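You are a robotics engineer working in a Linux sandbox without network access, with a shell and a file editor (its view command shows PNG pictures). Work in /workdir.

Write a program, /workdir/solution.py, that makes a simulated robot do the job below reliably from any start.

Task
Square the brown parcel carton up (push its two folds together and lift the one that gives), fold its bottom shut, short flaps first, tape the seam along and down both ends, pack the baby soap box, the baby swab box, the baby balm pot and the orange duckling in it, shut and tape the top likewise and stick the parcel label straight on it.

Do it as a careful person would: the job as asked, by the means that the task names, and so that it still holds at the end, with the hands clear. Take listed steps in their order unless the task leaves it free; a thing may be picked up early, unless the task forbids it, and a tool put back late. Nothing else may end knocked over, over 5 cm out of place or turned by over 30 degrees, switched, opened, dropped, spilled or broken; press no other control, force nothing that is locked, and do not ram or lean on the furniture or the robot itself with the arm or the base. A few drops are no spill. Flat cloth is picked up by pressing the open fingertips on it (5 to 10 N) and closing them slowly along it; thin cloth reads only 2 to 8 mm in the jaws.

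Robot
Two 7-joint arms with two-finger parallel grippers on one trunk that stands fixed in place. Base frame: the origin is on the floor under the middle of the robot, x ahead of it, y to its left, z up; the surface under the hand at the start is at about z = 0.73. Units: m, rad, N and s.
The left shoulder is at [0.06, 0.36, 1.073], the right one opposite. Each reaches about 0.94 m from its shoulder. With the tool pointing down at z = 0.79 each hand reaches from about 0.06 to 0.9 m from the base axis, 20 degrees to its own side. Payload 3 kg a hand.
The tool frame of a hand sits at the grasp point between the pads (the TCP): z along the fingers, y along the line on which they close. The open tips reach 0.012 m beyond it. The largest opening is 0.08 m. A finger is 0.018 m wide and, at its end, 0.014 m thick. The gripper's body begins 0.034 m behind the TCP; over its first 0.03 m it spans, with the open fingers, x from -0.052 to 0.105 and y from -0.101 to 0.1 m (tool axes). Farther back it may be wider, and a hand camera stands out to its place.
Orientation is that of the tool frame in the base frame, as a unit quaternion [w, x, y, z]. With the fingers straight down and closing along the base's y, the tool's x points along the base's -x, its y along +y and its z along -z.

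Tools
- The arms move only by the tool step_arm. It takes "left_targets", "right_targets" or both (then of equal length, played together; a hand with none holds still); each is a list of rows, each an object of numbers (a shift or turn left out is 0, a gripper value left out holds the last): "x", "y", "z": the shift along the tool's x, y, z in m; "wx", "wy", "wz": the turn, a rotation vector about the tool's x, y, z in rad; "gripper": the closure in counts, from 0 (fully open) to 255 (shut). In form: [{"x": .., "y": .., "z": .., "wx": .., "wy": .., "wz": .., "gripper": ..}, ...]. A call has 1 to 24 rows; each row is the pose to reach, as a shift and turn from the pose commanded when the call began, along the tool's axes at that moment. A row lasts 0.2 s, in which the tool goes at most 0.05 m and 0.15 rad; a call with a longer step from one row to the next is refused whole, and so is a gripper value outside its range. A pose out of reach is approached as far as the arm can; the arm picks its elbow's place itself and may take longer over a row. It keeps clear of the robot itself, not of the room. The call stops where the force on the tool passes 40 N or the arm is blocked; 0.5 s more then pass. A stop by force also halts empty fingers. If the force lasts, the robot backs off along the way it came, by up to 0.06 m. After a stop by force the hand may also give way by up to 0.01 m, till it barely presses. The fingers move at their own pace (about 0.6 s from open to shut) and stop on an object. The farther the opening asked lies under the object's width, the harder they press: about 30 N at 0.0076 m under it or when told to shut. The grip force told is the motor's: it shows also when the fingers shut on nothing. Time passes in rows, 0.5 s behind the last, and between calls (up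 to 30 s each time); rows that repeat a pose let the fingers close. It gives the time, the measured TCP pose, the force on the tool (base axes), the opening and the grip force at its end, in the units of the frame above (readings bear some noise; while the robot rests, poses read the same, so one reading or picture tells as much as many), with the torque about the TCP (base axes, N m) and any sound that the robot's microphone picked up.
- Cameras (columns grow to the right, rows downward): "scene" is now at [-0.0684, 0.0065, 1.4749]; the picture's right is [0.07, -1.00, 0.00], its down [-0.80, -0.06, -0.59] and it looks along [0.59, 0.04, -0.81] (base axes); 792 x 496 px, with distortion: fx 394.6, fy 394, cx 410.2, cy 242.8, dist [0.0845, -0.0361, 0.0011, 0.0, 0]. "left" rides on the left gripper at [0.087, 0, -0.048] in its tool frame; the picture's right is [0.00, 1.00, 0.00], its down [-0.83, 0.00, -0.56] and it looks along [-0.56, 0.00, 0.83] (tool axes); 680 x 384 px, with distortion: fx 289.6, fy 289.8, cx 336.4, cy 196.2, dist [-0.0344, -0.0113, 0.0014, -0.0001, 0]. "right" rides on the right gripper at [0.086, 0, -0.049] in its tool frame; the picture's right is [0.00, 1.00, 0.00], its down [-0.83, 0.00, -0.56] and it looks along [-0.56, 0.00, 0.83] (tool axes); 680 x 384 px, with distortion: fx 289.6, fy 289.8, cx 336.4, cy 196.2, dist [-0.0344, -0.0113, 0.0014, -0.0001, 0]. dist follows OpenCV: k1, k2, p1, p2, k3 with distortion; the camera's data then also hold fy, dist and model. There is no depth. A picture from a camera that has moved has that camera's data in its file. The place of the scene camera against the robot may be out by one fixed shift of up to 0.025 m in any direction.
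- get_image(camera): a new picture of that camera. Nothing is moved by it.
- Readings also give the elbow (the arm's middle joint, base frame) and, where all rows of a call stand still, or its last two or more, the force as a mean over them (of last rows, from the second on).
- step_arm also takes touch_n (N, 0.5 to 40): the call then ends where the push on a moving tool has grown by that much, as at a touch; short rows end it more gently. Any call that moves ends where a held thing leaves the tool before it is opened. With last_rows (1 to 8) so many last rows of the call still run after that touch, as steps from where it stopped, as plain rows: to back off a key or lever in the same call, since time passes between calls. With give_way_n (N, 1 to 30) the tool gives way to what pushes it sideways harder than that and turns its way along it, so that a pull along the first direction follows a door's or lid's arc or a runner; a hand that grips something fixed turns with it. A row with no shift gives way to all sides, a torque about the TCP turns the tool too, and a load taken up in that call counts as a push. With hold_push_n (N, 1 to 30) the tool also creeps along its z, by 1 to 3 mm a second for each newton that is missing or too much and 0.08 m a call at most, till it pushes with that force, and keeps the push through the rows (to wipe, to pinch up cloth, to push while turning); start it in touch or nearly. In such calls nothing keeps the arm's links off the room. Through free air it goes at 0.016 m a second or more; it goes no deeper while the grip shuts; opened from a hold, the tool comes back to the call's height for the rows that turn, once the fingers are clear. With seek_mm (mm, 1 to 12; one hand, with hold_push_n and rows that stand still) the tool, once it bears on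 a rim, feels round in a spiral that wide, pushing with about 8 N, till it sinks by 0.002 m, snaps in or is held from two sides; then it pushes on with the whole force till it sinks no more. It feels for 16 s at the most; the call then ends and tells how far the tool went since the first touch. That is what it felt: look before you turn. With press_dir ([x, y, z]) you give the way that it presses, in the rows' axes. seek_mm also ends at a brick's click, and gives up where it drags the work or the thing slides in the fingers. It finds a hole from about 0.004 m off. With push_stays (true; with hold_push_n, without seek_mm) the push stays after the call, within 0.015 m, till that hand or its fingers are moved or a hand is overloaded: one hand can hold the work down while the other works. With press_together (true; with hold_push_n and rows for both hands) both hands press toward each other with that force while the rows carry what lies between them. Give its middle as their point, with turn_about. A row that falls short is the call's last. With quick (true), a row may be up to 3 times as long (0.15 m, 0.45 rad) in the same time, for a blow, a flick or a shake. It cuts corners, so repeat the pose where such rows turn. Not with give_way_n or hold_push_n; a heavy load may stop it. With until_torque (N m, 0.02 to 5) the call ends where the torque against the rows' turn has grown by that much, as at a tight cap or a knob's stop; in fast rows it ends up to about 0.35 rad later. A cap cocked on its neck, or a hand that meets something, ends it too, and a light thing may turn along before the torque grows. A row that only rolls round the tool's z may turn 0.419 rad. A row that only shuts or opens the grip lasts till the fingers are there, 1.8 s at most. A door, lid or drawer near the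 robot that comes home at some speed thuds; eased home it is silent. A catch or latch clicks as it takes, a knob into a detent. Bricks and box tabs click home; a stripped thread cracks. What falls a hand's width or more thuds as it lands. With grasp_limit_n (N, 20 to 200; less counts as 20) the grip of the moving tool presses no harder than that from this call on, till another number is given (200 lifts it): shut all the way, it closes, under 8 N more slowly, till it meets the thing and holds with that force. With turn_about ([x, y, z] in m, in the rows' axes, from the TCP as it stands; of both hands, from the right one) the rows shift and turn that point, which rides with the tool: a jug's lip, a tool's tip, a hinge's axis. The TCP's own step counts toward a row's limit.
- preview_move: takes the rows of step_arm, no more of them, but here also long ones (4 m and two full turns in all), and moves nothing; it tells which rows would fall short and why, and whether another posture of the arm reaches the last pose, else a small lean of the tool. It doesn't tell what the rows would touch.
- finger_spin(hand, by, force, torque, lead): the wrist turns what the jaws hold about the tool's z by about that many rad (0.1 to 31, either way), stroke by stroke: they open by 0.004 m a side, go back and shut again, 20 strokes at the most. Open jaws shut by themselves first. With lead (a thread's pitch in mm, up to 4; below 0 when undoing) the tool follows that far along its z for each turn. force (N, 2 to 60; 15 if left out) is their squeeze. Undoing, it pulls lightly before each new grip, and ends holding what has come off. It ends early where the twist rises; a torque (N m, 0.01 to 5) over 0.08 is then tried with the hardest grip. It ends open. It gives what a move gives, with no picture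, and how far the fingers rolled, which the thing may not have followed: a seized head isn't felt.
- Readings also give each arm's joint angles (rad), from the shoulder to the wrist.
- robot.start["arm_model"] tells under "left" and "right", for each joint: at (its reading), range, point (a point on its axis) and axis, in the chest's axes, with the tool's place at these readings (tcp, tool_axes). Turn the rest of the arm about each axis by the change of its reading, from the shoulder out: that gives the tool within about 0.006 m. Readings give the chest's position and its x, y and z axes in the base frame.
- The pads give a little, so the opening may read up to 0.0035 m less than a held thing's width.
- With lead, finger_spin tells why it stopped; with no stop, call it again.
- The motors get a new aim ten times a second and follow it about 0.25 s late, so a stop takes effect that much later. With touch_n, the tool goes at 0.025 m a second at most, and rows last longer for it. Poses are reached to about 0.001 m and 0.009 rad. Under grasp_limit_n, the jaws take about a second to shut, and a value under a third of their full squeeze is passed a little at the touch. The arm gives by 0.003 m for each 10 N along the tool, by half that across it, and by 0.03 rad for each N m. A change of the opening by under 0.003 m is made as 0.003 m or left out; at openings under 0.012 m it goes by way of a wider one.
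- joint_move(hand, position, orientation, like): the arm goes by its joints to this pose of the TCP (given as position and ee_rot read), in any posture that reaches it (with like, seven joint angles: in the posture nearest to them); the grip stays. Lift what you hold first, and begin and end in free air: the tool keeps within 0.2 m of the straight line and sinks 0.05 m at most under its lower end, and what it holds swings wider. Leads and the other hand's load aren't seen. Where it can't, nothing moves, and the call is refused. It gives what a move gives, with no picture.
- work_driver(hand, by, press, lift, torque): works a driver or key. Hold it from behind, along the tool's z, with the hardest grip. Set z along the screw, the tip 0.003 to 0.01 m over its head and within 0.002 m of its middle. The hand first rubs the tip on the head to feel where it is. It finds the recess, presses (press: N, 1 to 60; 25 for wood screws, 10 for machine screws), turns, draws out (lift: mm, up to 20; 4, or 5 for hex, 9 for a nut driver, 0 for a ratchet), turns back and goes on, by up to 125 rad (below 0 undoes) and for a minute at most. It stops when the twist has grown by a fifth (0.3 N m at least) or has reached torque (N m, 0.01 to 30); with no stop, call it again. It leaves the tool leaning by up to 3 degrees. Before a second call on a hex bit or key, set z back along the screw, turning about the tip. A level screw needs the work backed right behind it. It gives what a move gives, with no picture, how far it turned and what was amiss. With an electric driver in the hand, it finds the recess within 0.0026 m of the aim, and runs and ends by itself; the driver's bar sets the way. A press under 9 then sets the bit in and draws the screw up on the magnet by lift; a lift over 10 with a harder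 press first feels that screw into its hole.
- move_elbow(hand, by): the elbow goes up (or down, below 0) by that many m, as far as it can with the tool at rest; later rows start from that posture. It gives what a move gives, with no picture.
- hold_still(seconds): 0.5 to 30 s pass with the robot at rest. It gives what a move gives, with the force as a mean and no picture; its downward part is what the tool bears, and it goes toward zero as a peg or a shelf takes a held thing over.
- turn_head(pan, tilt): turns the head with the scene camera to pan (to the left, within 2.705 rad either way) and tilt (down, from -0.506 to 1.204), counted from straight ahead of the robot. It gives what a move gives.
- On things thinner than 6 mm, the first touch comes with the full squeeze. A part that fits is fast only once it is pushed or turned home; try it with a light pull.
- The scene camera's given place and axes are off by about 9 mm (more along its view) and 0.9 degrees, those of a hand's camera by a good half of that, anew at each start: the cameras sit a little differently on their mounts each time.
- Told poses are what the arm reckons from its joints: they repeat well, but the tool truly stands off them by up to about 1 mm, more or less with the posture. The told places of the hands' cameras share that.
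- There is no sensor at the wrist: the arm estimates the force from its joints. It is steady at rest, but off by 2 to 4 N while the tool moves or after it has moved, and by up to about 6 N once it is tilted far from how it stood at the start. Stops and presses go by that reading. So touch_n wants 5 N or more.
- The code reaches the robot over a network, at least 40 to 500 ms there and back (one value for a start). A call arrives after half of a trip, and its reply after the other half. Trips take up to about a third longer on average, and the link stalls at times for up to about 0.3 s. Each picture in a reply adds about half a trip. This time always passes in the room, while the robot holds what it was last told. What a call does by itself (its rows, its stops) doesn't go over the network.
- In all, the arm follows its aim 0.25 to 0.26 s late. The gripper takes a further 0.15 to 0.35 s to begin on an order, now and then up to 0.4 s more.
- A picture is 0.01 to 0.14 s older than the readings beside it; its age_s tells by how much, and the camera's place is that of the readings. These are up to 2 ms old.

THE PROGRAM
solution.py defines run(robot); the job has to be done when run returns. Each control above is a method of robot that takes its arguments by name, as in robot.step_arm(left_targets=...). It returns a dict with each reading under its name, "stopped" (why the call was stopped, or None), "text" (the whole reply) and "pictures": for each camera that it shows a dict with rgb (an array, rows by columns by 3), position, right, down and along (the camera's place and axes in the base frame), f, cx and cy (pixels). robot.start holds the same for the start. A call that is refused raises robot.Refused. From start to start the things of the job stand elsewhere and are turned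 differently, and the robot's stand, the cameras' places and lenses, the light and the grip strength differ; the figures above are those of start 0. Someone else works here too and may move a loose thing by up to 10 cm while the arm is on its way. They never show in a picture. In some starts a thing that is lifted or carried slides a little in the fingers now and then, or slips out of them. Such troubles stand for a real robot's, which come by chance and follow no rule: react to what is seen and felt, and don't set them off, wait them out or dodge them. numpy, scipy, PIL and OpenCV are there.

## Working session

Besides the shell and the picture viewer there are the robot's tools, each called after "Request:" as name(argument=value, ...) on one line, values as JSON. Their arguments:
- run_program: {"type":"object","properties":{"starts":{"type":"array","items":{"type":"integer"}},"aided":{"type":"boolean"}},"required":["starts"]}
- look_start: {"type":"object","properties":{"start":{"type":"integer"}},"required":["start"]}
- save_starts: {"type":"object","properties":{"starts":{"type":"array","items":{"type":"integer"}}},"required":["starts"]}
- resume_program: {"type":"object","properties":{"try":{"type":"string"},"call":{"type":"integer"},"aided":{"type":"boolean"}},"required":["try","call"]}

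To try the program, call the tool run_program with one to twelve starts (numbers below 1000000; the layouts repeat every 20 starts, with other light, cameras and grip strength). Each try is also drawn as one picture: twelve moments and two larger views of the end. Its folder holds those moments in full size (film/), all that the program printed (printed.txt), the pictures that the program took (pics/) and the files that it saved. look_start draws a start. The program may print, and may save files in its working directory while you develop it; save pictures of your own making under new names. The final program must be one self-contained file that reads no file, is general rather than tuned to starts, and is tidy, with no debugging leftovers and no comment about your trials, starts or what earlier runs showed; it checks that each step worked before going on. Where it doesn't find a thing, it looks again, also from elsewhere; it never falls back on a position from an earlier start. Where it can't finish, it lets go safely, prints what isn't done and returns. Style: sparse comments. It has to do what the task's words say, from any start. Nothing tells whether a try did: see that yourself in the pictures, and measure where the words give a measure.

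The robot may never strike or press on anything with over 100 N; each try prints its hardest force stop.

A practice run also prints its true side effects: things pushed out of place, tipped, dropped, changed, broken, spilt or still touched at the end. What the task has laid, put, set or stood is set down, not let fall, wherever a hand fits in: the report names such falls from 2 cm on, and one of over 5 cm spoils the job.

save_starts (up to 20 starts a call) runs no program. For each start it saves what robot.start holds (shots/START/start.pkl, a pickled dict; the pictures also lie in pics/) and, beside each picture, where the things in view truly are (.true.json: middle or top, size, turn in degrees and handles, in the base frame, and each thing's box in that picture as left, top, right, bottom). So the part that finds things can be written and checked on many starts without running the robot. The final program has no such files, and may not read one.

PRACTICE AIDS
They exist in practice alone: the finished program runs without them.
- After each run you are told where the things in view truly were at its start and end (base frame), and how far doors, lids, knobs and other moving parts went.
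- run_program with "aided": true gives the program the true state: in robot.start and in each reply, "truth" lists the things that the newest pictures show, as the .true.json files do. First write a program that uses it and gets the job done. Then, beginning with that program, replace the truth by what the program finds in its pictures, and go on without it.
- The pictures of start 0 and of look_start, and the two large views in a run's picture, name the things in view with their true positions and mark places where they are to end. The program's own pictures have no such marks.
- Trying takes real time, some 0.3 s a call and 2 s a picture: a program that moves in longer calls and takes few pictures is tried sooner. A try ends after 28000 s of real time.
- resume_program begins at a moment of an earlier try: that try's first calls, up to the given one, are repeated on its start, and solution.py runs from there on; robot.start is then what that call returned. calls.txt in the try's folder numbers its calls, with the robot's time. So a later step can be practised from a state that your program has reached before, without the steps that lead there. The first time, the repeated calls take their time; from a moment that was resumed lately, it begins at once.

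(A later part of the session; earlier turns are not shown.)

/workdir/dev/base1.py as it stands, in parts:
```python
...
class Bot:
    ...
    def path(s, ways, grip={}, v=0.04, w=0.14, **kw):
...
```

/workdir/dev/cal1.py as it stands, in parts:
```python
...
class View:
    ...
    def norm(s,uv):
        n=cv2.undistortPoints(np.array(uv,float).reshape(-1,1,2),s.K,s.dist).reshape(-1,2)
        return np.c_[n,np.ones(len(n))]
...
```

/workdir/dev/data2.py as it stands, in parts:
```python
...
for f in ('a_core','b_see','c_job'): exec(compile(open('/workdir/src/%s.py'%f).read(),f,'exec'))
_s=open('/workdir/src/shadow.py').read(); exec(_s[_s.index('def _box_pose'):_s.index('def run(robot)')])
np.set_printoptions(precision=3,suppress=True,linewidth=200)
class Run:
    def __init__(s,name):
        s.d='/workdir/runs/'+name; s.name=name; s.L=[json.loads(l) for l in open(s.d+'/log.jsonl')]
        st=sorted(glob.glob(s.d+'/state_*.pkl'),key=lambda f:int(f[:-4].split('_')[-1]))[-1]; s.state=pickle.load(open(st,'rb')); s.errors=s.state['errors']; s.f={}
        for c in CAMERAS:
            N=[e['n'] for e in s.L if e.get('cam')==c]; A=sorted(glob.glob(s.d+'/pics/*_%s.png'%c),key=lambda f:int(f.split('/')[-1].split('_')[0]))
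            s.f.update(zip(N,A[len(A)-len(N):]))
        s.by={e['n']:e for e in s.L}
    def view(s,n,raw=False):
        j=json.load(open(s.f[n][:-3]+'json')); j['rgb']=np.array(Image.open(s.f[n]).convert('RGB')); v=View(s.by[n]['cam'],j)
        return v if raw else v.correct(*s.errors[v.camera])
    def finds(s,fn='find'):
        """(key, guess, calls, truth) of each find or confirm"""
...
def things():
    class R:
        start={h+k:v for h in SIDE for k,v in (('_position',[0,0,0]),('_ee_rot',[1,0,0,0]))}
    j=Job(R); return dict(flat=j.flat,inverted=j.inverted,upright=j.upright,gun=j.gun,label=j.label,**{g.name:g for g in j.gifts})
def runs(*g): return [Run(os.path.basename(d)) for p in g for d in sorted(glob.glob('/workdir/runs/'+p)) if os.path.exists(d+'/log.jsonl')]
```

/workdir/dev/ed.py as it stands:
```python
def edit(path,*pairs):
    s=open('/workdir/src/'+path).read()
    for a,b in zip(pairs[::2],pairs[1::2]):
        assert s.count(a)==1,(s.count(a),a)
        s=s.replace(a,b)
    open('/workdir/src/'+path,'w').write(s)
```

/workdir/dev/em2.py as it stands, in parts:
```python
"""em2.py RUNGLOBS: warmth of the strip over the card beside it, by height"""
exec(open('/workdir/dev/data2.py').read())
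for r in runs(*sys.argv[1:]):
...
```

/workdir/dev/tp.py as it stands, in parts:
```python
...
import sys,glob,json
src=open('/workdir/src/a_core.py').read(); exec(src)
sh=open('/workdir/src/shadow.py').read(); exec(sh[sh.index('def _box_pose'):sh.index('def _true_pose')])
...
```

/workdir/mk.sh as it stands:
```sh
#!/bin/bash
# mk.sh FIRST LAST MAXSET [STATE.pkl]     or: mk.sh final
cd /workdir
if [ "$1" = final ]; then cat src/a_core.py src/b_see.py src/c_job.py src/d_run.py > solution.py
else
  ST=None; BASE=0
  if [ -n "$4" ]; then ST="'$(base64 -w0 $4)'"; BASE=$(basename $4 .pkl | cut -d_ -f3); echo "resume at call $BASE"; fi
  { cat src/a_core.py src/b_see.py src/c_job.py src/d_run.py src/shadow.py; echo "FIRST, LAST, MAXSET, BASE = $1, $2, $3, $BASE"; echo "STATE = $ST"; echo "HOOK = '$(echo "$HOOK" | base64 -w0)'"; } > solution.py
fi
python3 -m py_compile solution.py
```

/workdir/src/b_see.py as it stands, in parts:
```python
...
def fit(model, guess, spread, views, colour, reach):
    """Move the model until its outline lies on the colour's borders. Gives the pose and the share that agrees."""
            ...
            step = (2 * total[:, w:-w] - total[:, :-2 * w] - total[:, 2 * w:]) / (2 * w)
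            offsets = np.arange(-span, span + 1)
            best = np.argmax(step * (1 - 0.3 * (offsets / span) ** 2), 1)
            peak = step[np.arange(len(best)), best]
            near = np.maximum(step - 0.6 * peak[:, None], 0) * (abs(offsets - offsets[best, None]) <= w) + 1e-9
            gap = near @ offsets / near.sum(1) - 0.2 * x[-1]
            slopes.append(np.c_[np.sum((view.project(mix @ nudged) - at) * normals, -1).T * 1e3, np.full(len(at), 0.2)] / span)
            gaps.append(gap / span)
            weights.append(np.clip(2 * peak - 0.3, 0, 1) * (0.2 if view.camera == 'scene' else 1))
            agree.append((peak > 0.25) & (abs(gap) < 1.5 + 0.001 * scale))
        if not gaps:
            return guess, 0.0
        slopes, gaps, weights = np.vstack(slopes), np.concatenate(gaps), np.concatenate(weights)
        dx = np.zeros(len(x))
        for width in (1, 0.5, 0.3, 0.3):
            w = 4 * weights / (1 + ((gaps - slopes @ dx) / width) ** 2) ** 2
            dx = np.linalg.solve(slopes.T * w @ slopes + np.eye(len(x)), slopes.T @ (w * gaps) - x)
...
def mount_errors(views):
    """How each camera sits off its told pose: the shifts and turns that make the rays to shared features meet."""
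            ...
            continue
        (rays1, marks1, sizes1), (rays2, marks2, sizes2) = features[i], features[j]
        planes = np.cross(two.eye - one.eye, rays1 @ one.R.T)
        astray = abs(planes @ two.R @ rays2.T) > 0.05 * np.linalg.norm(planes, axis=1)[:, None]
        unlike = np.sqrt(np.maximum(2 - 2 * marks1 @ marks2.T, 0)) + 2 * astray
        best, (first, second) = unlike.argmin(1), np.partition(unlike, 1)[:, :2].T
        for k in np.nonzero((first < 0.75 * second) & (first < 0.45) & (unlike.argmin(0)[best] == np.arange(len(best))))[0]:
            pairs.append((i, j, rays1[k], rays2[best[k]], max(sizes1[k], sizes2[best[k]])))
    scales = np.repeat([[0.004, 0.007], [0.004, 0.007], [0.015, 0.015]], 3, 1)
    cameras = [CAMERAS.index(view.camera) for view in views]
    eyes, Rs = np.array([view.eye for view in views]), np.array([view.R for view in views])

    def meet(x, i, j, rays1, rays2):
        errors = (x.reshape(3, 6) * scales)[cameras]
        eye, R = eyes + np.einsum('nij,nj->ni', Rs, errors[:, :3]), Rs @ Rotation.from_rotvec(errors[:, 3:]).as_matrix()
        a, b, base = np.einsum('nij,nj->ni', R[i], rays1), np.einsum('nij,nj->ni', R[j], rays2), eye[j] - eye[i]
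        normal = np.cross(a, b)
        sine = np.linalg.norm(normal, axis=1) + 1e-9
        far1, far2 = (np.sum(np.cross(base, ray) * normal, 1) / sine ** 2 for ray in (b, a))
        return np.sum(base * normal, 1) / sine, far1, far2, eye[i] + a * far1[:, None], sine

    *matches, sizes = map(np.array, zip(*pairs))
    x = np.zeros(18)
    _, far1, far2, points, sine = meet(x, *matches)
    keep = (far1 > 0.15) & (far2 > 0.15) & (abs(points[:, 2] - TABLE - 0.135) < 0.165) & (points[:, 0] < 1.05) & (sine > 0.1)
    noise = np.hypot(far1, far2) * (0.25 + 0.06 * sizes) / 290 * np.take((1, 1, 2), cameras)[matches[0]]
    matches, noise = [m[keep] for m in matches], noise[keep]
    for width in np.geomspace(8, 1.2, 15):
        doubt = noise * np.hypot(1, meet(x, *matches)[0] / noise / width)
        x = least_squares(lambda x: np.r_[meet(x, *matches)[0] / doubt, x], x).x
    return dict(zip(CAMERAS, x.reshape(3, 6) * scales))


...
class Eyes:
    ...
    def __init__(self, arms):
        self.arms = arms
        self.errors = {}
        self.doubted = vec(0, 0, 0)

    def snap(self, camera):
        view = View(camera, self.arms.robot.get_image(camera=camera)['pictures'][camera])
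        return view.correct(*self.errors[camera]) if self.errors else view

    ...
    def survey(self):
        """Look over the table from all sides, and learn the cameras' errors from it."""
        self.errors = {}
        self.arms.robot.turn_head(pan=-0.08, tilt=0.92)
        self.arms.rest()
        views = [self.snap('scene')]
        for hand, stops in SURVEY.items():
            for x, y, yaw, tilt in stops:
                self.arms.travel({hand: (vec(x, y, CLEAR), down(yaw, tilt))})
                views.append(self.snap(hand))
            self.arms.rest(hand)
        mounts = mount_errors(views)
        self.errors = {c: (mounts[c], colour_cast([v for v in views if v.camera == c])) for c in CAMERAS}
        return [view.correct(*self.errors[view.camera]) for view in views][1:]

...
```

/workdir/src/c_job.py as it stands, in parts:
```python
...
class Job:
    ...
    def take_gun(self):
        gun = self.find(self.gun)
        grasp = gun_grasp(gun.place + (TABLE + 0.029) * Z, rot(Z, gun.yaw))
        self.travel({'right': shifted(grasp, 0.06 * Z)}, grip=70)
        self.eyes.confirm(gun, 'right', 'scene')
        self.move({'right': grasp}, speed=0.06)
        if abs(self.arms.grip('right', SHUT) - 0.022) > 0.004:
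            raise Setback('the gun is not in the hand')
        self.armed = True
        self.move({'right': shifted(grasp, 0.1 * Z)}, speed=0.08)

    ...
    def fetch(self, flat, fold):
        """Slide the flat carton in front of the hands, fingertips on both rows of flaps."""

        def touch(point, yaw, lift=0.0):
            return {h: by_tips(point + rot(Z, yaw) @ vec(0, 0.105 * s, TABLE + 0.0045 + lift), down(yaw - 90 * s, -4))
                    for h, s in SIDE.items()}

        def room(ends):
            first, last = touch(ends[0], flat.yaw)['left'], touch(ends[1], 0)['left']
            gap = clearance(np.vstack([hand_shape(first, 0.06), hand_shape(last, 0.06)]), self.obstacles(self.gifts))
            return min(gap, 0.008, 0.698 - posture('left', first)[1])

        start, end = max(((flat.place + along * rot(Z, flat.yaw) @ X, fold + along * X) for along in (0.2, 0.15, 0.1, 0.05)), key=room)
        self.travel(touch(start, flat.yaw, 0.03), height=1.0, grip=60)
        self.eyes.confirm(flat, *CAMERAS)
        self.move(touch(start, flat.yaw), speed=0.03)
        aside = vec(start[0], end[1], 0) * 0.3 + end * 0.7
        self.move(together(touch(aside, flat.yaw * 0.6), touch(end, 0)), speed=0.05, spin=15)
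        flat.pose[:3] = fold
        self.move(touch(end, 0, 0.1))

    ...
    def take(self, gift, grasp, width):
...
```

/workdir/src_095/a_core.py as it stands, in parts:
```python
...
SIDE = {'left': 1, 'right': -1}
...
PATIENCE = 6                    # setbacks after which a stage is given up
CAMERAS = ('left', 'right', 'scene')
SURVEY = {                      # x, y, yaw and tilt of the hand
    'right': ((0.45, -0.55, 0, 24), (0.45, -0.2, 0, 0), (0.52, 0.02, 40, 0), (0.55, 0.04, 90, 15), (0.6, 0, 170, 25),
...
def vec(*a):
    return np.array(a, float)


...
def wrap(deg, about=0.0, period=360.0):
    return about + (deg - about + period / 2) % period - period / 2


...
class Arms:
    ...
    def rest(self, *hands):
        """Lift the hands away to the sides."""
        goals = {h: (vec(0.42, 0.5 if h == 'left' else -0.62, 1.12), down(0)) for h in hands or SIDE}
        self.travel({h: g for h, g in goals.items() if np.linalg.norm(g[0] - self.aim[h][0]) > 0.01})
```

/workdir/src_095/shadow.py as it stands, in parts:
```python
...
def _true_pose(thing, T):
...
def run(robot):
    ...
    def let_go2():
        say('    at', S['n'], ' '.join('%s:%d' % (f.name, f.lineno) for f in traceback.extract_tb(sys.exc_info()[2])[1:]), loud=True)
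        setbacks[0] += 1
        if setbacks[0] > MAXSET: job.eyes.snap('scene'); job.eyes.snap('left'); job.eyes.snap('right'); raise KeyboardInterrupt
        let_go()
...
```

```bash
cd /workdir && cp -r src src_098 && python3 - <<'E'
import sys,re; sys.path.insert(0,'dev')
from ed import edit
edit('a_core.py',"CAMERAS = ('left', 'right', 'scene')\n",'')
edit('b_see.py',
"np.clip(2 * peak - 0.3, 0, 1) * (0.2 if view.camera == 'scene' else 1))","np.clip(2 * peak - 0.3, 0, 1))",
'''    scales = np.repeat([[0.004, 0.007], [0.004, 0.007], [0.015, 0.015]], 3, 1)
    cameras = [CAMERAS.index(view.camera) for view in views]
''','''    scales = np.repeat((0.004, 0.007), 3)
    cameras = [list(SIDE).index(view.camera) for view in views]
''',
"errors = (x.reshape(3, 6) * scales)[cameras]","errors = (x.reshape(2, 6) * scales)[cameras]",
"x = np.zeros(18)","x = np.zeros(12)",
" / 290 * np.take((1, 1, 2), cameras)[matches[0]]"," / 290",
"return dict(zip(CAMERAS, x.reshape(3, 6) * scales))","return dict(zip(SIDE, x.reshape(2, 6) * scales))",
'''        self.errors = {}
        self.arms.robot.turn_head(pan=-0.08, tilt=0.92)
        self.arms.rest()
        views = [self.snap('scene')]
''','''        self.errors, views = {}, []
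        self.arms.rest()
''',
"for c in CAMERAS}","for c in SIDE}",
"for view in views][1:]","for view in views]")
s=open('src/c_job.py').read()
s=s.replace(", 'scene')",")").replace('*CAMERAS)','*SIDE)')
open('src/c_job.py','w').write(s)
s=open('src/shadow.py').read().replace("job.eyes.snap('scene'); ",""); open('src/shadow.py','w').write(s)
s=open('dev/data2.py').read().replace("for c in CAMERAS:","for c in SIDE:"); open('dev/data2.py','w').write(s)
E
grep -n "scene\|CAMERAS" src/[abcd]_*.py; cat > /tmp/c3.py <<'E'
exec(open('/workdir/dev/data2.py').read())
from multiprocessing import Pool
def one(name):
    r=Run(name); N=[e['n'] for e in r.L if e['m']=='get_image' and 'survey' in e['at'] and e['cam']!='scene']
    if len(N)!=12: return ''
    m=mount_errors([r.view(n,raw=True) for n in N]); old=dict(r.errors); Th=things(); o=''
    F=[f for f in r.finds() if f[0] in Th]
    for errors in (old,{c:(m[c],old[c][1]) for c in SIDE}):
        r.errors=errors; E={}
        for key,guess,calls,T in F:
            t=Th[key]; t.pose=vec(*guess); p=_true_pose(t,T)
            if p is None or np.isnan(p).any() or key in('flat','inverted','upright') or key in E: continue
            if abs(wrap(p[2]-guess[2]))>90 and key!='gun': p[2]+=180
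            q,sh=fit(t.model,p,t.spread,[r.view(n) for n in calls],t.colour,0.01); E[key]=np.linalg.norm(q[:2]-p[:2])*1e3
        o+=' | '+' '.join('%.1f'%e for e in E.values())
    return '%s dL %.1f dR %.1f'%(name,*[abs(m[c]-old[c][0]).max()*1e3 for c in SIDE])+o
with Pool(4) as p:
    for o in p.map(one,[r.name for r in runs(*sys.argv[1:])]): print(o)
E
python3 /tmp/c3.py '095_*' '090_*'
```

```text
095_start100 dL 0.0 dR 0.0 | 0.6 1.1 1.5 1.8 1.3 1.0 | 0.6 1.1 1.5 1.8 1.3 1.0
095_start102 dL 0.1 dR 0.0 | 1.0 1.5 1.4 1.2 1.9 | 1.0 1.5 1.4 1.2 1.8
095_start103 dL 0.1 dR 0.0 | 0.8 1.1 0.6 0.9 0.7 1.5 | 0.8 1.1 0.6 0.9 0.7 1.5
095_start105 dL 0.1 dR 0.0 | 2.8 0.8 1.2 0.9 1.2 0.9 | 2.8 0.8 1.2 0.9 1.2 0.9
095_start106 dL 0.0 dR 0.0 | 0.3 | 0.3
095_start107 dL 0.0 dR 0.0 | 1.9 0.9 1.2 0.6 0.4 1.2 | 1.9 0.9 1.2 0.6 0.4 1.2
095_start112 dL 0.0 dR 0.0 | 0.2 0.8 1.0 1.6 1.7 0.8 | 0.3 0.8 1.0 1.6 1.7 0.8
095_start114 dL 0.0 dR 0.0 | 0.6 1.7 1.1 1.4 2.1 | 0.6 1.7 1.1 1.4 2.1
095_start117 dL 0.0 dR 0.1 | 0.9 1.3 2.1 1.2 1.4 2.2 | 0.9 1.3 2.1 1.2 1.4 2.2
095_start119 dL 0.1 dR 0.0 | 2.2 1.5 2.2 1.2 1.9 1.5 | 2.3 1.5 2.2 1.2 1.9 1.5
090_start81 dL 0.0 dR 0.1 | 0.5 1.0 1.1 1.4 1.4 0.9 | 0.5 1.0 1.1 1.4 1.5 1.0
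090_start88 dL 0.1 dR 0.2 | 0.4 0.6 1.1 1.1 0.8 0.6 | 0.3 0.6 1.1 1.1 0.7 0.5
090_start89 dL 0.0 dR 0.1 | 1.1 0.8 1.0 1.4 1.4 1.6 | 1.1 0.8 1.0 1.3 1.4 1.6
090_start93 dL 0.0 dR 0.0 | 0.4 1.1 0.8 0.9 0.9 1.0 | 0.4 1.2 0.8 0.9 0.9 1.0
090_start94 dL 0.1 dR 0.2 | 0.3 0.6 0.7 1.1 1.4 0.6 | 0.3 0.6 0.8 1.1 1.4 0.6
090_start95 dL 0.1 dR 0.2 | 2.2 0.5 0.2 0.7 0.8 0.5 | 2.1 0.5 0.2 0.7 0.8 0.6
090_start96 dL 0.1 dR 0.1 | 0.4 1.2 1.7 0.8 1.9 1.9 | 0.4 1.2 1.7 0.7 1.9 1.9
090_start98 dL 0.0 dR 0.1 | 1.3 1.2 1.4 1.3 1.2 0.9 | 1.3 1.2 1.4 1.3 1.2 0.9
```

```bash
cd /workdir && cp -r src src_099 && ./mk.sh 0 14 8
```

```text
(no output)
```

Request:
run_program(starts=[121,124,126,128,129,131,133,135,136,138], aided=true)

```text
start 121: the program ran to its end; ended at 1674 s after 738 calls; force stops 0; side effects: none; picture: runs/099_start121/film.png
truly, at the start (base frame, m): brown parcel carton middle [0.42, -0.332, 0.732], turned -24.0 degrees; baby soap box middle [0.4, 0.111, 0.754], turned -51.0 degrees; brown parcel carton inside top [0.4, -0.378, 0.808], turned -24.0 degrees; baby swab box middle [0.413, -0.027, 0.759], turned -41.0 degrees; baby balm pot middle [0.337, 0.049, 0.758], turned -135.0 degrees; orange duckling middle [0.475, 0.035, 0.761], turned 155.0 degrees; parcel label middle [0.617, 0.084, 0.805], turned -96.0 degrees; label feeder middle [0.642, 0.081, 0.767], turned -96.0 degrees; gift board middle [0.408, 0.042, 0.734], turned -135.0 degrees; brown parcel carton back bottom flap middle [0.52, -0.479, 0.741], turned to 0.0 degrees (shut 90.0, open 0.0); blue tape gun middle [0.422, -0.579, 0.759], turned -1.0 degrees; brown parcel carton front bottom flap middle [0.382, -0.418, 0.732], turned to 0.0 degrees (shut 90.0, open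 0.0); brown parcel carton back wall middle [0.558, -0.393, 0.741], turned to 178.0 degrees (shut 90.0, open 0.0); brown parcel carton left bottom flap middle [0.357, -0.402, 0.738], turned to 0.0 degrees (shut 90.0, open 0.0); brown parcel carton left wall middle [0.393, -0.32, 0.738], turned to 2.0 degrees (shut 90.0, open 0.0); brown parcel carton left top flap middle [0.429, -0.238, 0.738], turned to 0.0 degrees (shut 90.0, open 0.0)
truly, at the end (base frame, m): brown parcel carton middle [0.443, -0.314, 0.787], turned 165.0 degrees; parcel label middle [0.475, -0.215, 0.845], turned -105.0 degrees; blue tape gun middle [0.422, -0.58, 0.759], turned -1.0 degrees; brown parcel carton front top flap middle [0.453, -0.278, 0.843], turned to 90.1 degrees (shut 90.0, open 0.0)
truly, parts that move: brown parcel carton back bottom flap turns from 90 (shut) to 0 (open) degrees: 0 at the start, -24.3 to 90.3 on the way, 90 at the end; brown parcel carton front bottom flap turns from 90 (shut) to 0 (open) degrees: 0 at the start, 0 to 90.3 on the way, 90 at the end; brown parcel carton back wall turns from 90 (shut) to 0 (open) degrees: 178 at the start, 45 to 178 on the way, 90.3 at the end; brown parcel carton left bottom flap turns from 90 (shut) to 0 (open) degrees: 0 at the start, 0 to 112.5 on the way, 89.7 at the end; brown parcel carton left wall turns from 90 (shut) to 0 (open) degrees: 2 at the start, 2 to 135 on the way, 89.7 at the end; brown parcel carton left top flap turns from 90 (shut) to 0 (open) degrees: 0 at the start, -80.4 to 111.7 on the way, 89.9 at the end; brown parcel carton back top flap turns from 90 (shut) to 0 (open) degrees: 0 at the start, -80.4 to 90.3 on the way, 90.2 at the end; brown parcel carton front top flap turns from 90 (shut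) to 0 (open) degrees: 0 at the start, -79.2 to 90.3 on the way, 90.1 at the end
While trying to tape the bottom: stopped in row 4 (right hand): the held thing left the tool; the commanded pose is now the measured one
    at 221 step:1633 seal:1264 tape:1295 roll:1290 move:178
done 14 call 738 t=1674

start 124: the program ran to its end; ended at 1742 s after 718 calls; force stops 0; side effects: none; picture: runs/099_start124/film.png
truly, at the start (base frame, m): brown parcel carton middle [0.494, -0.246, 0.732], turned 9.0 degrees; baby soap box middle [0.547, 0.275, 0.754], turned -97.0 degrees; brown parcel carton inside top [0.502, -0.295, 0.808], turned 9.0 degrees; baby swab box middle [0.457, 0.17, 0.759], turned -87.0 degrees; baby balm pot middle [0.459, 0.277, 0.758], turned 179.0 degrees; orange duckling middle [0.545, 0.168, 0.761], turned 109.0 degrees; parcel label middle [0.697, 0.198, 0.805], turned -92.0 degrees; gift board middle [0.503, 0.221, 0.734], turned 179.0 degrees; brown parcel carton back wall middle [0.642, -0.222, 0.741], turned to 178.0 degrees (shut 90.0, open 0.0); label feeder middle [0.723, 0.198, 0.767], turned -92.0 degrees; brown parcel carton left wall middle [0.465, -0.251, 0.738], turned to 2.0 degrees (shut 90.0, open 0.0); brown parcel carton back bottom flap middle [0.658, -0.315, 0.741], turned to 0.0 degrees (shut 90.0, open 0.0); brown parcel carton left bottom flap middle [0.479, -0.34, 0.738], turned to 0.0 degrees (shut 90.0, open 0.0); brown parcel carton front bottom flap middle [0.51, -0.339, 0.732], turned to 0.0 degrees (shut 90.0, open 0.0); brown parcel carton back top flap middle [0.627, -0.129, 0.741], turned to 0.0 degrees (shut 90.0, open 0.0); brown parcel carton left top flap middle [0.45, -0.162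, 0.738], turned to 0.0 degrees (shut 90.0, open 0.0)
truly, at the end (base frame, m): brown parcel carton middle [0.441, -0.23, 0.787], turned 165.0 degrees; parcel label middle [0.474, -0.13, 0.845], turned -105.0 degrees; blue tape gun middle [0.541, -0.479, 0.759], turned 1.0 degrees
truly, parts that move: brown parcel carton back wall turns from 90 (shut) to 0 (open) degrees: 178 at the start, 45 to 178 on the way, 90.2 at the end; brown parcel carton left wall turns from 90 (shut) to 0 (open) degrees: 2 at the start, 2 to 135 on the way, 89.8 at the end; brown parcel carton back bottom flap turns from 90 (shut) to 0 (open) degrees: 0 at the start, -13.9 to 90.3 on the way, 90 at the end; brown parcel carton left bottom flap turns from 90 (shut) to 0 (open) degrees: 0 at the start, 0 to 112.6 on the way, 89.7 at the end; brown parcel carton front bottom flap turns from 90 (shut) to 0 (open) degrees: 0 at the start, -0.3 to 90.3 on the way, 90 at the end; brown parcel carton back top flap turns from 90 (shut) to 0 (open) degrees: 0 at the start, -79.9 to 90.3 on the way, 90.2 at the end; brown parcel carton left top flap turns from 90 (shut) to 0 (open) degrees: 0 at the start, -79.7 to 110.1 on the way, 89.9 at the end; brown parcel carton front top flap turns from 90 (shut) to 0 (open) degrees: 0 at the start, -79.1 to 90.3 on the way, 90.2 at the end
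While trying to open the top: the carton has been moved
    at 333 step:1633 open_up:1145 lead:1185 confirm2:1607 confirm:760
While trying to pack the orange duckling: the orange duckling has been moved
    at 468 step:1633 <lambda>:856 pack:1361 take:1418
done 14 call 718 t=1741

start 126: the program ran to its end; ended at 666 s after 375 calls; force stops 0; side effects: none; picture: runs/099_start126/film.png
truly, at the start (base frame, m): brown parcel carton middle [0.532, -0.016, 0.732], turned -10.0 degrees; baby soap box middle [0.502, 0.373, 0.754], turned -58.0 degrees; brown parcel carton inside top [0.523, -0.065, 0.808], turned -10.0 degrees; baby swab box middle [0.499, 0.234, 0.759], turned -48.0 degrees; baby balm pot middle [0.433, 0.318, 0.758], turned -142.0 degrees; orange duckling middle [0.569, 0.289, 0.761], turned 148.0 degrees; parcel label middle [0.717, 0.199, 0.805], turned -74.0 degrees; brown parcel carton back bottom flap middle [0.662, -0.136, 0.741], turned to 0.0 degrees (shut 90.0, open 0.0); brown parcel carton back wall middle [0.679, -0.043, 0.741], turned to 178.0 degrees (shut 90.0, open 0.0); brown parcel carton front bottom flap middle [0.515, -0.108, 0.732], turned to 0.0 degrees (shut 90.0, open 0.0); brown parcel carton left bottom flap middle [0.486, -0.099, 0.738], turned to 0.0 degrees (shut 90.0, open 0.0); blue tape gun middle [0.57, -0.415, 0.759], turned -22.0 degrees; brown parcel carton back top flap middle [0.696, 0.049, 0.741], turned to 0.0 degrees (shut 90.0, open 0.0); brown parcel carton left wall middle [0.502, -0.011, 0.738], turned to 2.0 degrees (shut 90.0, open 0.0); gift board middle [0.503, 0.303, 0.734], turned -142.0 degrees; parcel leaflet middle [0.984, -0.1, 0.863], turned -87.0 degrees
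truly, at the end (base frame, m): brown parcel carton middle [0.434, -0.101, 0.861], turned -150.0 degrees; baby soap box middle [0.502, 0.373, 0.754], turned -58.0 degrees; brown parcel carton inside top [0.472, -0.168, 0.911], turned -150.0 degrees; baby swab box middle [0.499, 0.234, 0.759], turned -48.0 degrees; baby balm pot middle [0.433, 0.318, 0.758], turned -142.0 degrees; orange duckling middle [0.569, 0.289, 0.761], turned 148.0 degrees; parcel label middle [0.717, 0.199, 0.805], turned -74.0 degrees; gift board middle [0.503, 0.303, 0.734], turned -142.0 degrees
truly, parts that move: brown parcel carton back bottom flap turns from 90 (shut) to 0 (open) degrees: 0 at the start, -13.6 to 90.3 on the way, 47.1 at the end; brown parcel carton back wall turns from 90 (shut) to 0 (open) degrees: 178 at the start, 45 to 178 on the way, 90.2 at the end; brown parcel carton front bottom flap turns from 90 (shut) to 0 (open) degrees: 0 at the start, -0.8 to 90.3 on the way, 51.2 at the end; brown parcel carton left bottom flap turns from 90 (shut) to 0 (open) degrees: 0 at the start, 0 to 112.7 on the way, 87.2 at the end; brown parcel carton back top flap turns from 90 (shut) to 0 (open) degrees: 0 at the start, -0.3 to 1.6 on the way, 1 at the end; brown parcel carton left wall turns from 90 (shut) to 0 (open) degrees: 2 at the start, 2 to 135 on the way, 89.8 at the end; brown parcel carton left top flap turns from 90 (shut) to 0 (open) degrees: 0 at the start, -1.4 to 0.4 on the way, -1.3 at the end; brown parcel carton front top flap turns from 90 (shut) to 0 (open) degrees: 0 at the start, -0.5 to 1.9 on the way, 0.4 at the end
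  ! 220 seal:1264>tape:1295 ['heard: thud']
While trying to tape the bottom: stopped in row 20 (right hand): the held thing left the tool; the commanded pose is now the measured one
    at 220 step:1633 seal:1264 tape:1295 roll:1290 move:178
While trying to tape the bottom: the tape gun is not to be found
    at 252 step:1633 seal:1263 take_gun:930 find2:1601 find:750
While trying to tape the bottom: the tape gun is not to be found
    at 282 step:1633 seal:1263 take_gun:930 find2:1601 find:750
While trying to tape the bottom: the tape gun is not to be found
    at 312 step:1633 seal:1263 take_gun:930 find2:1601 find:750
While trying to tape the bottom: the tape gun is not to be found
    at 342 step:1633 seal:1263 take_gun:930 find2:1601 find:750
While trying to tape the bottom: the tape gun is not to be found
    at 372 step:1633 seal:1263 take_gun:930 find2:1601 find:750
Not done: tape the bottom call 375

start 128: the program ran to its end; ended at 1415 s after 686 calls; force stops 0; side effects: none; picture: runs/099_start128/film.png
truly, at the start (base frame, m): brown parcel carton middle [0.467, -0.281, 0.732], turned -15.0 degrees; baby soap box middle [0.479, 0.072, 0.754], turned 152.0 degrees; brown parcel carton inside top [0.454, -0.329, 0.808], turned -15.0 degrees; baby swab box middle [0.413, 0.193, 0.759], turned 162.0 degrees; baby balm pot middle [0.512, 0.153, 0.758], turned 68.0 degrees; orange duckling middle [0.38, 0.112, 0.761], turned -2.0 degrees; parcel label middle [0.717, 0.096, 0.805], turned -85.0 degrees; gift board middle [0.444, 0.132, 0.734], turned 68.0 degrees; brown parcel carton back bottom flap middle [0.587, -0.411, 0.741], turned to 0.0 degrees (shut 90.0, open 0.0); brown parcel carton back wall middle [0.611,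 -0.321, 0.741], turned to 178.0 degrees (shut 90.0, open 0.0); blue tape gun middle [0.504, -0.521, 0.759], turned -26.0 degrees; brown parcel carton front bottom flap middle [0.442, -0.372, 0.732], turned to 0.0 degrees (shut 90.0, open 0.0); brown parcel carton left bottom flap middle [0.414, -0.36, 0.738], turned to 0.0 degrees (shut 90.0, open 0.0); brown parcel carton left wall middle [0.438, -0.273, 0.738], turned to 2.0 degrees (shut 90.0, open 0.0); brown parcel carton back top flap middle [0.636, -0.23, 0.741], turned to 0.0 degrees (shut 90.0, open 0.0); brown parcel carton front top flap middle [0.491, -0.191, 0.732], turned to 0.0 degrees (shut 90.0, open 0.0)
truly, at the end (base frame, m): brown parcel carton middle [0.442, -0.23, 0.787], turned 165.0 degrees; parcel label middle [0.472, -0.128, 0.845], turned -106.0 degrees; blue tape gun middle [0.503, -0.522, 0.759], turned -26.0 degrees
truly, parts that move: brown parcel carton back bottom flap turns from 90 (shut) to 0 (open) degrees: 0 at the start, -17.9 to 90.3 on the way, 90 at the end; brown parcel carton back wall turns from 90 (shut) to 0 (open) degrees: 178 at the start, 45 to 178 on the way, 90.4 at the end; brown parcel carton front bottom flap turns from 90 (shut) to 0 (open) degrees: 0 at the start, -1.1 to 90.3 on the way, 90 at the end; brown parcel carton left bottom flap turns from 90 (shut) to 0 (open) degrees: 0 at the start, 0 to 113.5 on the way, 89.7 at the end; brown parcel carton left wall turns from 90 (shut) to 0 (open) degrees: 2 at the start, 2 to 135 on the way, 89.6 at the end; brown parcel carton back top flap turns from 90 (shut) to 0 (open) degrees: 0 at the start, -79.4 to 90.3 on the way, 90.2 at the end; brown parcel carton front top flap turns from 90 (shut) to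 0 (open) degrees: 0 at the start, -79.7 to 90.3 on the way, 90.2 at the end; brown parcel carton left top flap turns from 90 (shut) to 0 (open) degrees: 0 at the start, -80.7 to 110.2 on the way, 89.9 at the end
done 14 call 686 t=1415

start 129: the program ran to its end; ended at 1490 s after 694 calls; force stops 0; side effects: none; picture: runs/099_start129/film.png
truly, at the start (base frame, m): brown parcel carton middle [0.401, -0.064, 0.732], turned -32.0 degrees; baby soap box middle [0.336, 0.271, 0.754], turned 4.0 degrees; brown parcel carton inside top [0.375, -0.106, 0.808], turned -32.0 degrees; baby swab box middle [0.457, 0.202, 0.759], turned 14.0 degrees; baby balm pot middle [0.351, 0.184, 0.758], turned -80.0 degrees; orange duckling middle [0.442, 0.288, 0.761], turned -150.0 degrees; parcel label middle [0.589, 0.231, 0.805], turned -87.0 degrees; brown parcel carton back wall middle [0.529, -0.142, 0.741], turned to 178.0 degrees (shut 90.0, open 0.0); brown parcel carton back top flap middle [0.578, -0.062, 0.741], turned to 0.0 degrees (shut 90.0, open 0.0); label feeder middle [0.615, 0.233, 0.767], turned -87.0 degrees; brown parcel carton back bottom flap middle [0.48, -0.222, 0.741], turned to 0.0 degrees (shut 90.0, open 0.0); gift board middle [0.398, 0.237, 0.734], turned -80.0 degrees; parcel leaflet middle [0.85, -0.068, 0.863], turned -81.0 degrees; brown parcel carton front top flap middle [0.45, 0.016, 0.732], turned to 0.0 degrees (shut 90.0, open 0.0); brown parcel carton left wall middle [0.375, -0.048, 0.738], turned to 2.0 degrees (shut 90.0, open 0.0); brown parcel carton front bottom flap middle [0.352, -0.144, 0.732], turned to 0.0 degrees (shut 90.0, open 0.0)
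truly, at the end (base frame, m): brown parcel carton middle [0.444, -0.233, 0.787], turned 165.0 degrees; parcel label middle [0.474, -0.131, 0.846], turned -106.0 degrees; blue tape gun middle [0.448, -0.416, 0.759], turned 11.0 degrees
truly, parts that move: brown parcel carton back wall turns from 90 (shut) to 0 (open) degrees: 178 at the start, 45 to 178 on the way, 90.7 at the end; brown parcel carton back top flap turns from 90 (shut) to 0 (open) degrees: 0 at the start, -79.9 to 90.3 on the way, 89.6 at the end; brown parcel carton back bottom flap turns from 90 (shut) to 0 (open) degrees: 0 at the start, -25.2 to 90.3 on the way, 90 at the end; brown parcel carton front top flap turns from 90 (shut) to 0 (open) degrees: 0 at the start, -79.4 to 90.3 on the way, 89.5 at the end; brown parcel carton left wall turns from 90 (shut) to 0 (open) degrees: 2 at the start, 2 to 135 on the way, 89.3 at the end; brown parcel carton front bottom flap turns from 90 (shut) to 0 (open) degrees: 0 at the start, 0 to 90.3 on the way, 90 at the end; brown parcel carton left top flap turns from 90 (shut) to 0 (open) degrees: 0 at the start, -80.3 to 111.5 on the way, 89.7 at the end; brown parcel carton left bottom flap turns from 90 (shut) to 0 (open) degrees: 0 at the start, 0 to 113 on the way, 89.7 at the end
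done 14 call 694 t=1490

start 131: the program ran to its end; ended at 1631 s after 766 calls; force stops 0; side effects: none; picture: runs/099_start131/film.png
truly, at the start (base frame, m): baby soap box middle [0.389, 0.242, 0.754], turned -36.0 degrees; brown parcel carton inside top [0.442, -0.311, 0.808], turned 48.0 degrees; baby swab box middle [0.439, 0.113, 0.759], turned -26.0 degrees; baby balm pot middle [0.346, 0.166, 0.758], turned -120.0 degrees; orange duckling middle [0.482, 0.189, 0.761], turned 170.0 degrees; parcel label middle [0.624, 0.174, 0.805], turned -110.0 degrees; label feeder middle [0.649, 0.165, 0.767], turned -110.0 degrees; brown parcel carton back bottom flap middle [0.576, -0.229, 0.741], turned to 0.0 degrees (shut 90.0, open 0.0); brown parcel carton front bottom flap middle [0.475, -0.34, 0.732], turned to 0.0 degrees (shut 90.0, open 0.0); brown parcel carton left bottom flap middle [0.452, -0.36, 0.738], turned to 0.0 degrees (shut 90.0, open 0.0); blue tape gun middle [0.461, -0.536, 0.759], turned -3.0 degrees; parcel leaflet middle [0.825, -0.217, 0.863], turned -107.0 degrees; gift board middle [0.416, 0.178, 0.734], turned -120.0 degrees; brown parcel carton back wall middle [0.506, -0.166, 0.741], turned to 178.0 degrees (shut 90.0, open 0.0); brown parcel carton left wall middle [0.385, -0.3, 0.738], turned to 2.0 degrees (shut 90.0, open 0.0); brown parcel carton right wall middle [0.526, -0.144, 0.734], turned to 2.0 degrees (shut 90.0, open 0.0)
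truly, at the end (base frame, m): brown parcel carton middle [0.505, -0.238, 0.787], turned -150.0 degrees; orange duckling middle [0.492, -0.197, 0.793], turned 127.0 degrees; parcel label middle [0.624, 0.174, 0.805], turned -110.0 degrees
truly, parts that move: brown parcel carton back bottom flap turns from 90 (shut) to 0 (open) degrees: 0 at the start, -14.8 to 90.3 on the way, 90 at the end; brown parcel carton front bottom flap turns from 90 (shut) to 0 (open) degrees: 0 at the start, -0.7 to 90.3 on the way, 90 at the end; brown parcel carton left bottom flap turns from 90 (shut) to 0 (open) degrees: 0 at the start, 0 to 113.6 on the way, 89.7 at the end; brown parcel carton back wall turns from 90 (shut) to 0 (open) degrees: 178 at the start, 45 to 178 on the way, 90.3 at the end; brown parcel carton left wall turns from 90 (shut) to 0 (open) degrees: 2 at the start, 2 to 135 on the way, 89.7 at the end; brown parcel carton right wall turns from 90 (shut) to 0 (open) degrees: 2 at the start, 2 to 90.1 on the way, 89.7 at the end; brown parcel carton back top flap turns from 90 (shut) to 0 (open) degrees: 0 at the start, -79.8 to 90.3 on the way, 50.7 at the end; brown parcel carton right top flap turns from 90 (shut) to 0 (open) degrees: -0 at the start, -80.1 to 112.5 on the way, 87.2 at the end
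  ! 242 seal:1264>tape:1319 ['heard: thud']
While trying to tape the bottom: stopped in row 10 (right hand): the held thing left the tool; the commanded pose is now the measured one
    at 242 step:1633 seal:1264 tape:1319 roll:1290 move:178
  ! 457 pack:1367 ['heard: thud']
While trying to pack the orange duckling: stopped in row 15 (left hand): the held thing left the tool; the commanded pose is now the measured one
    at 457 step:1633 <lambda>:856 pack:1367 carry:199 move:178
While trying to tape the top: the tape gun is not to be found
    at 613 step:1633 seal:1263 take_gun:930 find2:1601 find:750
While trying to tape the top: the tape gun is not to be found
    at 643 step:1633 seal:1263 take_gun:930 find2:1601 find:750
While trying to tape the top: the tape gun is not to be found
    at 673 step:1633 seal:1263 take_gun:930 find2:1601 find:750
While trying to tape the top: the tape gun is not to be found
    at 703 step:1633 seal:1263 take_gun:930 find2:1601 find:750
While trying to tape the top: the tape gun is not to be found
    at 733 step:1633 seal:1263 take_gun:930 find2:1601 find:750
While trying to tape the top: the tape gun is not to be found
    at 763 step:1633 seal:1263 take_gun:930 find2:1601 find:750
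Not done: tape the top call 766

start 133: the program ran to its end; ended at 1405 s after 669 calls; force stops 1, the hardest at 40 N; side effects: none; picture: runs/099_start133/film.png
truly, at the start (base frame, m): brown parcel carton middle [0.405, -0.237, 0.732], turned 31.0 degrees; baby soap box middle [0.452, 0.322, 0.754], turned -102.0 degrees; brown parcel carton inside top [0.431, -0.28, 0.808], turned 31.0 degrees; baby swab box middle [0.354, 0.225, 0.759], turned -92.0 degrees; baby balm pot middle [0.364, 0.331, 0.758], turned 174.0 degrees; orange duckling middle [0.441, 0.216, 0.761], turned 104.0 degrees; parcel label middle [0.588, 0.157, 0.805], turned -108.0 degrees; label feeder middle [0.613, 0.149, 0.767], turned -108.0 degrees; gift board middle [0.404, 0.272, 0.734], turned 174.0 degrees; brown parcel carton back bottom flap middle [0.582, -0.242, 0.741], turned to 0.0 degrees (shut 90.0, open 0.0); brown parcel carton back top flap middle [0.486, -0.08, 0.741], turned to 0.0 degrees (shut 90.0, open 0.0); brown parcel carton back wall middle [0.534, -0.161, 0.741], turned to 178.0 degrees (shut 90.0, open 0.0); brown parcel carton front bottom flap middle [0.453, -0.318, 0.732], turned to 0.0 degrees (shut 90.0, open 0.0); brown parcel carton left bottom flap middle [0.425, -0.33, 0.738], turned to 0.0 degrees (shut 90.0, open 0.0); blue tape gun middle [0.419, -0.469, 0.759], turned -13.0 degrees; brown parcel carton left wall middle [0.379, -0.253, 0.738], turned to 2.0 degrees (shut 90.0, open 0.0)
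truly, at the end (base frame, m): brown parcel carton middle [0.443, -0.231, 0.787], turned 165.0 degrees; parcel label middle [0.478, -0.129, 0.845], turned -105.0 degrees; blue tape gun middle [0.417, -0.468, 0.759], turned -13.0 degrees; gift board middle [0.404, 0.272, 0.734], turned 174.0 degrees
truly, parts that move: brown parcel carton back bottom flap turns from 90 (shut) to 0 (open) degrees: 0 at the start, -24.5 to 90.3 on the way, 90 at the end; brown parcel carton back top flap turns from 90 (shut) to 0 (open) degrees: 0 at the start, -81.1 to 90.3 on the way, 90.2 at the end; brown parcel carton back wall turns from 90 (shut) to 0 (open) degrees: 178 at the start, 45 to 178 on the way, 90.3 at the end; brown parcel carton front bottom flap turns from 90 (shut) to 0 (open) degrees: 0 at the start, -1.1 to 90.3 on the way, 90 at the end; brown parcel carton left bottom flap turns from 90 (shut) to 0 (open) degrees: 0 at the start, 0 to 113.3 on the way, 89.7 at the end; brown parcel carton left wall turns from 90 (shut) to 0 (open) degrees: 2 at the start, 2 to 135 on the way, 89.7 at the end; brown parcel carton left top flap turns from 90 (shut) to 0 (open) degrees: 0 at the start, -79.9 to 111.1 on the way, 89.9 at the end; brown parcel carton front top flap turns from 90 (shut) to 0 (open) degrees: 0 at the start, -79.3 to 90.3 on the way, 90.1 at the end
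While trying to square the carton up: the carton has been moved
    at 82 step:1633 square:963 break_open:1003 confirm2:1607 confirm:760
done 14 call 669 t=1405

start 135: the program ran to its end; ended at 1562 s after 671 calls; force stops 0; side effects: none; picture: runs/099_start135/film.png
truly, at the start (base frame, m): brown parcel carton middle [0.494, -0.199, 0.732], turned -15.0 degrees; baby soap box middle [0.432, 0.116, 0.754], turned 23.0 degrees; brown parcel carton inside top [0.481, -0.247, 0.808], turned -15.0 degrees; baby swab box middle [0.568, 0.09, 0.759], turned 33.0 degrees; baby balm pot middle [0.474, 0.039, 0.758], turned -61.0 degrees; orange duckling middle [0.525, 0.167, 0.761], turned -131.0 degrees; parcel label middle [0.747, 0.16, 0.805], turned -65.0 degrees; brown parcel carton left bottom flap middle [0.441, -0.278, 0.738], turned to 0.0 degrees (shut 90.0, open 0.0); gift board middle [0.501, 0.105, 0.734], turned -61.0 degrees; brown parcel carton front bottom flap middle [0.469, -0.29, 0.732], turned to 0.0 degrees (shut 90.0, open 0.0); brown parcel carton left wall middle [0.465, -0.191, 0.738], turned to 2.0 degrees (shut 90.0, open 0.0); brown parcel carton back bottom flap middle [0.614, -0.329, 0.741], turned to 0.0 degrees (shut 90.0, open 0.0); blue tape gun middle [0.565, -0.462, 0.759], turned -15.0 degrees; label feeder middle [0.771, 0.171, 0.767], turned -65.0 degrees; brown parcel carton back wall middle [0.639, -0.239, 0.741], turned to 178.0 degrees (shut 90.0, open 0.0); brown parcel carton left top flap middle [0.489, -0.104, 0.738], turned to 0.0 degrees (shut 90.0, open 0.0)
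truly, at the end (base frame, m): brown parcel carton middle [0.443, -0.256, 0.787], turned 165.0 degrees; parcel label middle [0.473, -0.154, 0.845], turned -105.0 degrees; blue tape gun middle [0.564, -0.464, 0.759], turned -15.0 degrees
truly, parts that move: brown parcel carton left bottom flap turns from 90 (shut) to 0 (open) degrees: 0 at the start, 0 to 113.3 on the way, 89.7 at the end; brown parcel carton front bottom flap turns from 90 (shut) to 0 (open) degrees: 0 at the start, -0.3 to 90.3 on the way, 90 at the end; brown parcel carton left wall turns from 90 (shut) to 0 (open) degrees: 2 at the start, 2 to 135 on the way, 89.5 at the end; brown parcel carton back bottom flap turns from 90 (shut) to 0 (open) degrees: 0 at the start, -15.2 to 90.3 on the way, 90 at the end; brown parcel carton back wall turns from 90 (shut) to 0 (open) degrees: 178 at the start, 45 to 178 on the way, 90.5 at the end; brown parcel carton left top flap turns from 90 (shut) to 0 (open) degrees: 0 at the start, -80.4 to 113.1 on the way, 89.9 at the end; brown parcel carton front top flap turns from 90 (shut) to 0 (open) degrees: 0 at the start, -79.4 to 90.3 on the way, 90.1 at the end; brown parcel carton back top flap turns from 90 (shut) to 0 (open) degrees: 0 at the start, -80.3 to 90.3 on the way, 90.2 at the end
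done 14 call 671 t=1562

start 136: the program ran to its end; ended at 1506 s after 666 calls; force stops 0; side effects: none; picture: runs/099_start136/film.png
truly, at the start (base frame, m): brown parcel carton middle [0.476, -0.196, 0.732], turned -10.0 degrees; baby soap box middle [0.514, 0.284, 0.754], turned -81.0 degrees; brown parcel carton inside top [0.467, -0.244, 0.808], turned -10.0 degrees; baby swab box middle [0.457, 0.157, 0.759], turned -71.0 degrees; baby balm pot middle [0.43, 0.261, 0.758], turned -165.0 degrees; orange duckling middle [0.542, 0.18, 0.761], turned 125.0 degrees; parcel label middle [0.686, 0.091, 0.805], turned -96.0 degrees; label feeder middle [0.712, 0.089, 0.767], turned -96.0 degrees; gift board middle [0.487, 0.219, 0.734], turned -165.0 degrees; brown parcel carton left bottom flap middle [0.43, -0.279, 0.738], turned to 0.0 degrees (shut 90.0, open 0.0); brown parcel carton left wall middle [0.446, -0.19, 0.738], turned to 2.0 degrees (shut 90.0, open 0.0); brown parcel carton front bottom flap middle [0.459, -0.288, 0.732], turned to 0.0 degrees (shut 90.0, open 0.0); brown parcel carton back bottom flap middle [0.607, -0.315, 0.741], turned to 0.0 degrees (shut 90.0, open 0.0); brown parcel carton back wall middle [0.623, -0.223, 0.741], turned to 178.0 degrees (shut 90.0, open 0.0); brown parcel carton left top flap middle [0.463, -0.102, 0.738], turned to 0.0 degrees (shut 90.0, open 0.0); brown parcel carton front top flap middle [0.493, -0.103, 0.732], turned to 0.0 degrees (shut 90.0, open 0.0)
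truly, at the end (base frame, m): brown parcel carton middle [0.441, -0.23, 0.787], turned 165.0 degrees; parcel label middle [0.471, -0.127, 0.845], turned -106.0 degrees; blue tape gun middle [0.513, -0.496, 0.759], turned 2.0 degrees
truly, parts that move: brown parcel carton left bottom flap turns from 90 (shut) to 0 (open) degrees: 0 at the start, 0 to 112.5 on the way, 89.7 at the end; brown parcel carton left wall turns from 90 (shut) to 0 (open) degrees: 2 at the start, 2 to 135 on the way, 89.2 at the end; brown parcel carton front bottom flap turns from 90 (shut) to 0 (open) degrees: 0 at the start, -1.6 to 90.3 on the way, 90 at the end; brown parcel carton back bottom flap turns from 90 (shut) to 0 (open) degrees: 0 at the start, -14.1 to 90.3 on the way, 90 at the end; brown parcel carton back wall turns from 90 (shut) to 0 (open) degrees: 178 at the start, 45 to 178 on the way, 90.8 at the end; brown parcel carton left top flap turns from 90 (shut) to 0 (open) degrees: 0 at the start, -80.2 to 112.6 on the way, 89.9 at the end; brown parcel carton front top flap turns from 90 (shut) to 0 (open) degrees: 0 at the start, -79.1 to 90.3 on the way, 90.1 at the end; brown parcel carton back top flap turns from 90 (shut) to 0 (open) degrees: 0 at the start, -80 to 90.3 on the way, 90.2 at the end
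done 14 call 666 t=1506

start 138: the program ran to its end; ended at 1578 s after 704 calls; force stops 0; side effects: none; picture: runs/099_start138/film.png
truly, at the start (base frame, m): brown parcel carton middle [0.43, -0.16, 0.732], turned -18.0 degrees; baby soap box middle [0.495, 0.124, 0.754], turned -175.0 degrees; brown parcel carton inside top [0.415, -0.207, 0.808], turned -18.0 degrees; baby swab box middle [0.373, 0.189, 0.759], turned -165.0 degrees; baby balm pot middle [0.478, 0.21, 0.758], turned 101.0 degrees; orange duckling middle [0.39, 0.103, 0.761], turned 31.0 degrees; parcel label middle [0.631, 0.278, 0.805], turned -118.0 degrees; brown parcel carton back bottom flap middle [0.543, -0.296, 0.741], turned to 0.0 degrees (shut 90.0, open 0.0); brown parcel carton back wall middle [0.573, -0.207, 0.741], turned to 178.0 degrees (shut 90.0, open 0.0); label feeder middle [0.654, 0.266, 0.767], turned -118.0 degrees; blue tape gun middle [0.454, -0.414, 0.759], turned -7.0 degrees; brown parcel carton back top flap middle [0.602, -0.118, 0.741], turned to 0.0 degrees (shut 90.0, open 0.0); brown parcel carton right top flap middle [0.629, -0.131, 0.734], turned to -0.0 degrees (shut 90.0, open 0.0); brown parcel carton front bottom flap middle [0.401, -0.249, 0.732], turned to 0.0 degrees (shut 90.0, open 0.0); brown parcel carton left bottom flap middle [0.373, -0.236, 0.738], turned to 0.0 degrees (shut 90.0, open 0.0); brown parcel carton left wall middle [0.402, -0.151, 0.738], turned to 2.0 degrees (shut 90.0, open 0.0)
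truly, at the end (base frame, m): brown parcel carton middle [0.441, -0.23, 0.787], turned 165.0 degrees; parcel label middle [0.475, -0.13, 0.845], turned -106.0 degrees; blue tape gun middle [0.456, -0.414, 0.759], turned -7.0 degrees
truly, parts that move: brown parcel carton back bottom flap turns from 90 (shut) to 0 (open) degrees: 0 at the start, -24.4 to 90.3 on the way, 90 at the end; brown parcel carton back wall turns from 90 (shut) to 0 (open) degrees: 178 at the start, 45 to 178 on the way, 90.3 at the end; brown parcel carton back top flap turns from 90 (shut) to 0 (open) degrees: 0 at the start, -80.3 to 90.3 on the way, 90 at the end; brown parcel carton right top flap turns from 90 (shut) to 0 (open) degrees: -0 at the start, -80.9 to 111.8 on the way, 89.7 at the end; brown parcel carton front bottom flap turns from 90 (shut) to 0 (open) degrees: 0 at the start, 0 to 90.3 on the way, 90 at the end; brown parcel carton left bottom flap turns from 90 (shut) to 0 (open) degrees: 0 at the start, 0 to 113.1 on the way, 89.7 at the end; brown parcel carton left wall turns from 90 (shut) to 0 (open) degrees: 2 at the start, 2 to 135 on the way, 89.7 at the end; brown parcel carton left top flap turns from 90 (shut) to 0 (open) degrees: 0 at the start, -80.1 to 113.6 on the way, 89.7 at the end
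While trying to pack the orange duckling: the orange duckling has been moved
    at 422 step:1633 <lambda>:856 pack:1361 take:1418
While trying to pack the orange duckling: the carton has been moved
    at 444 step:1633 <lambda>:856 pack:1368 confirm2:1607 confirm:760
done 14 call 704 t=1578
```

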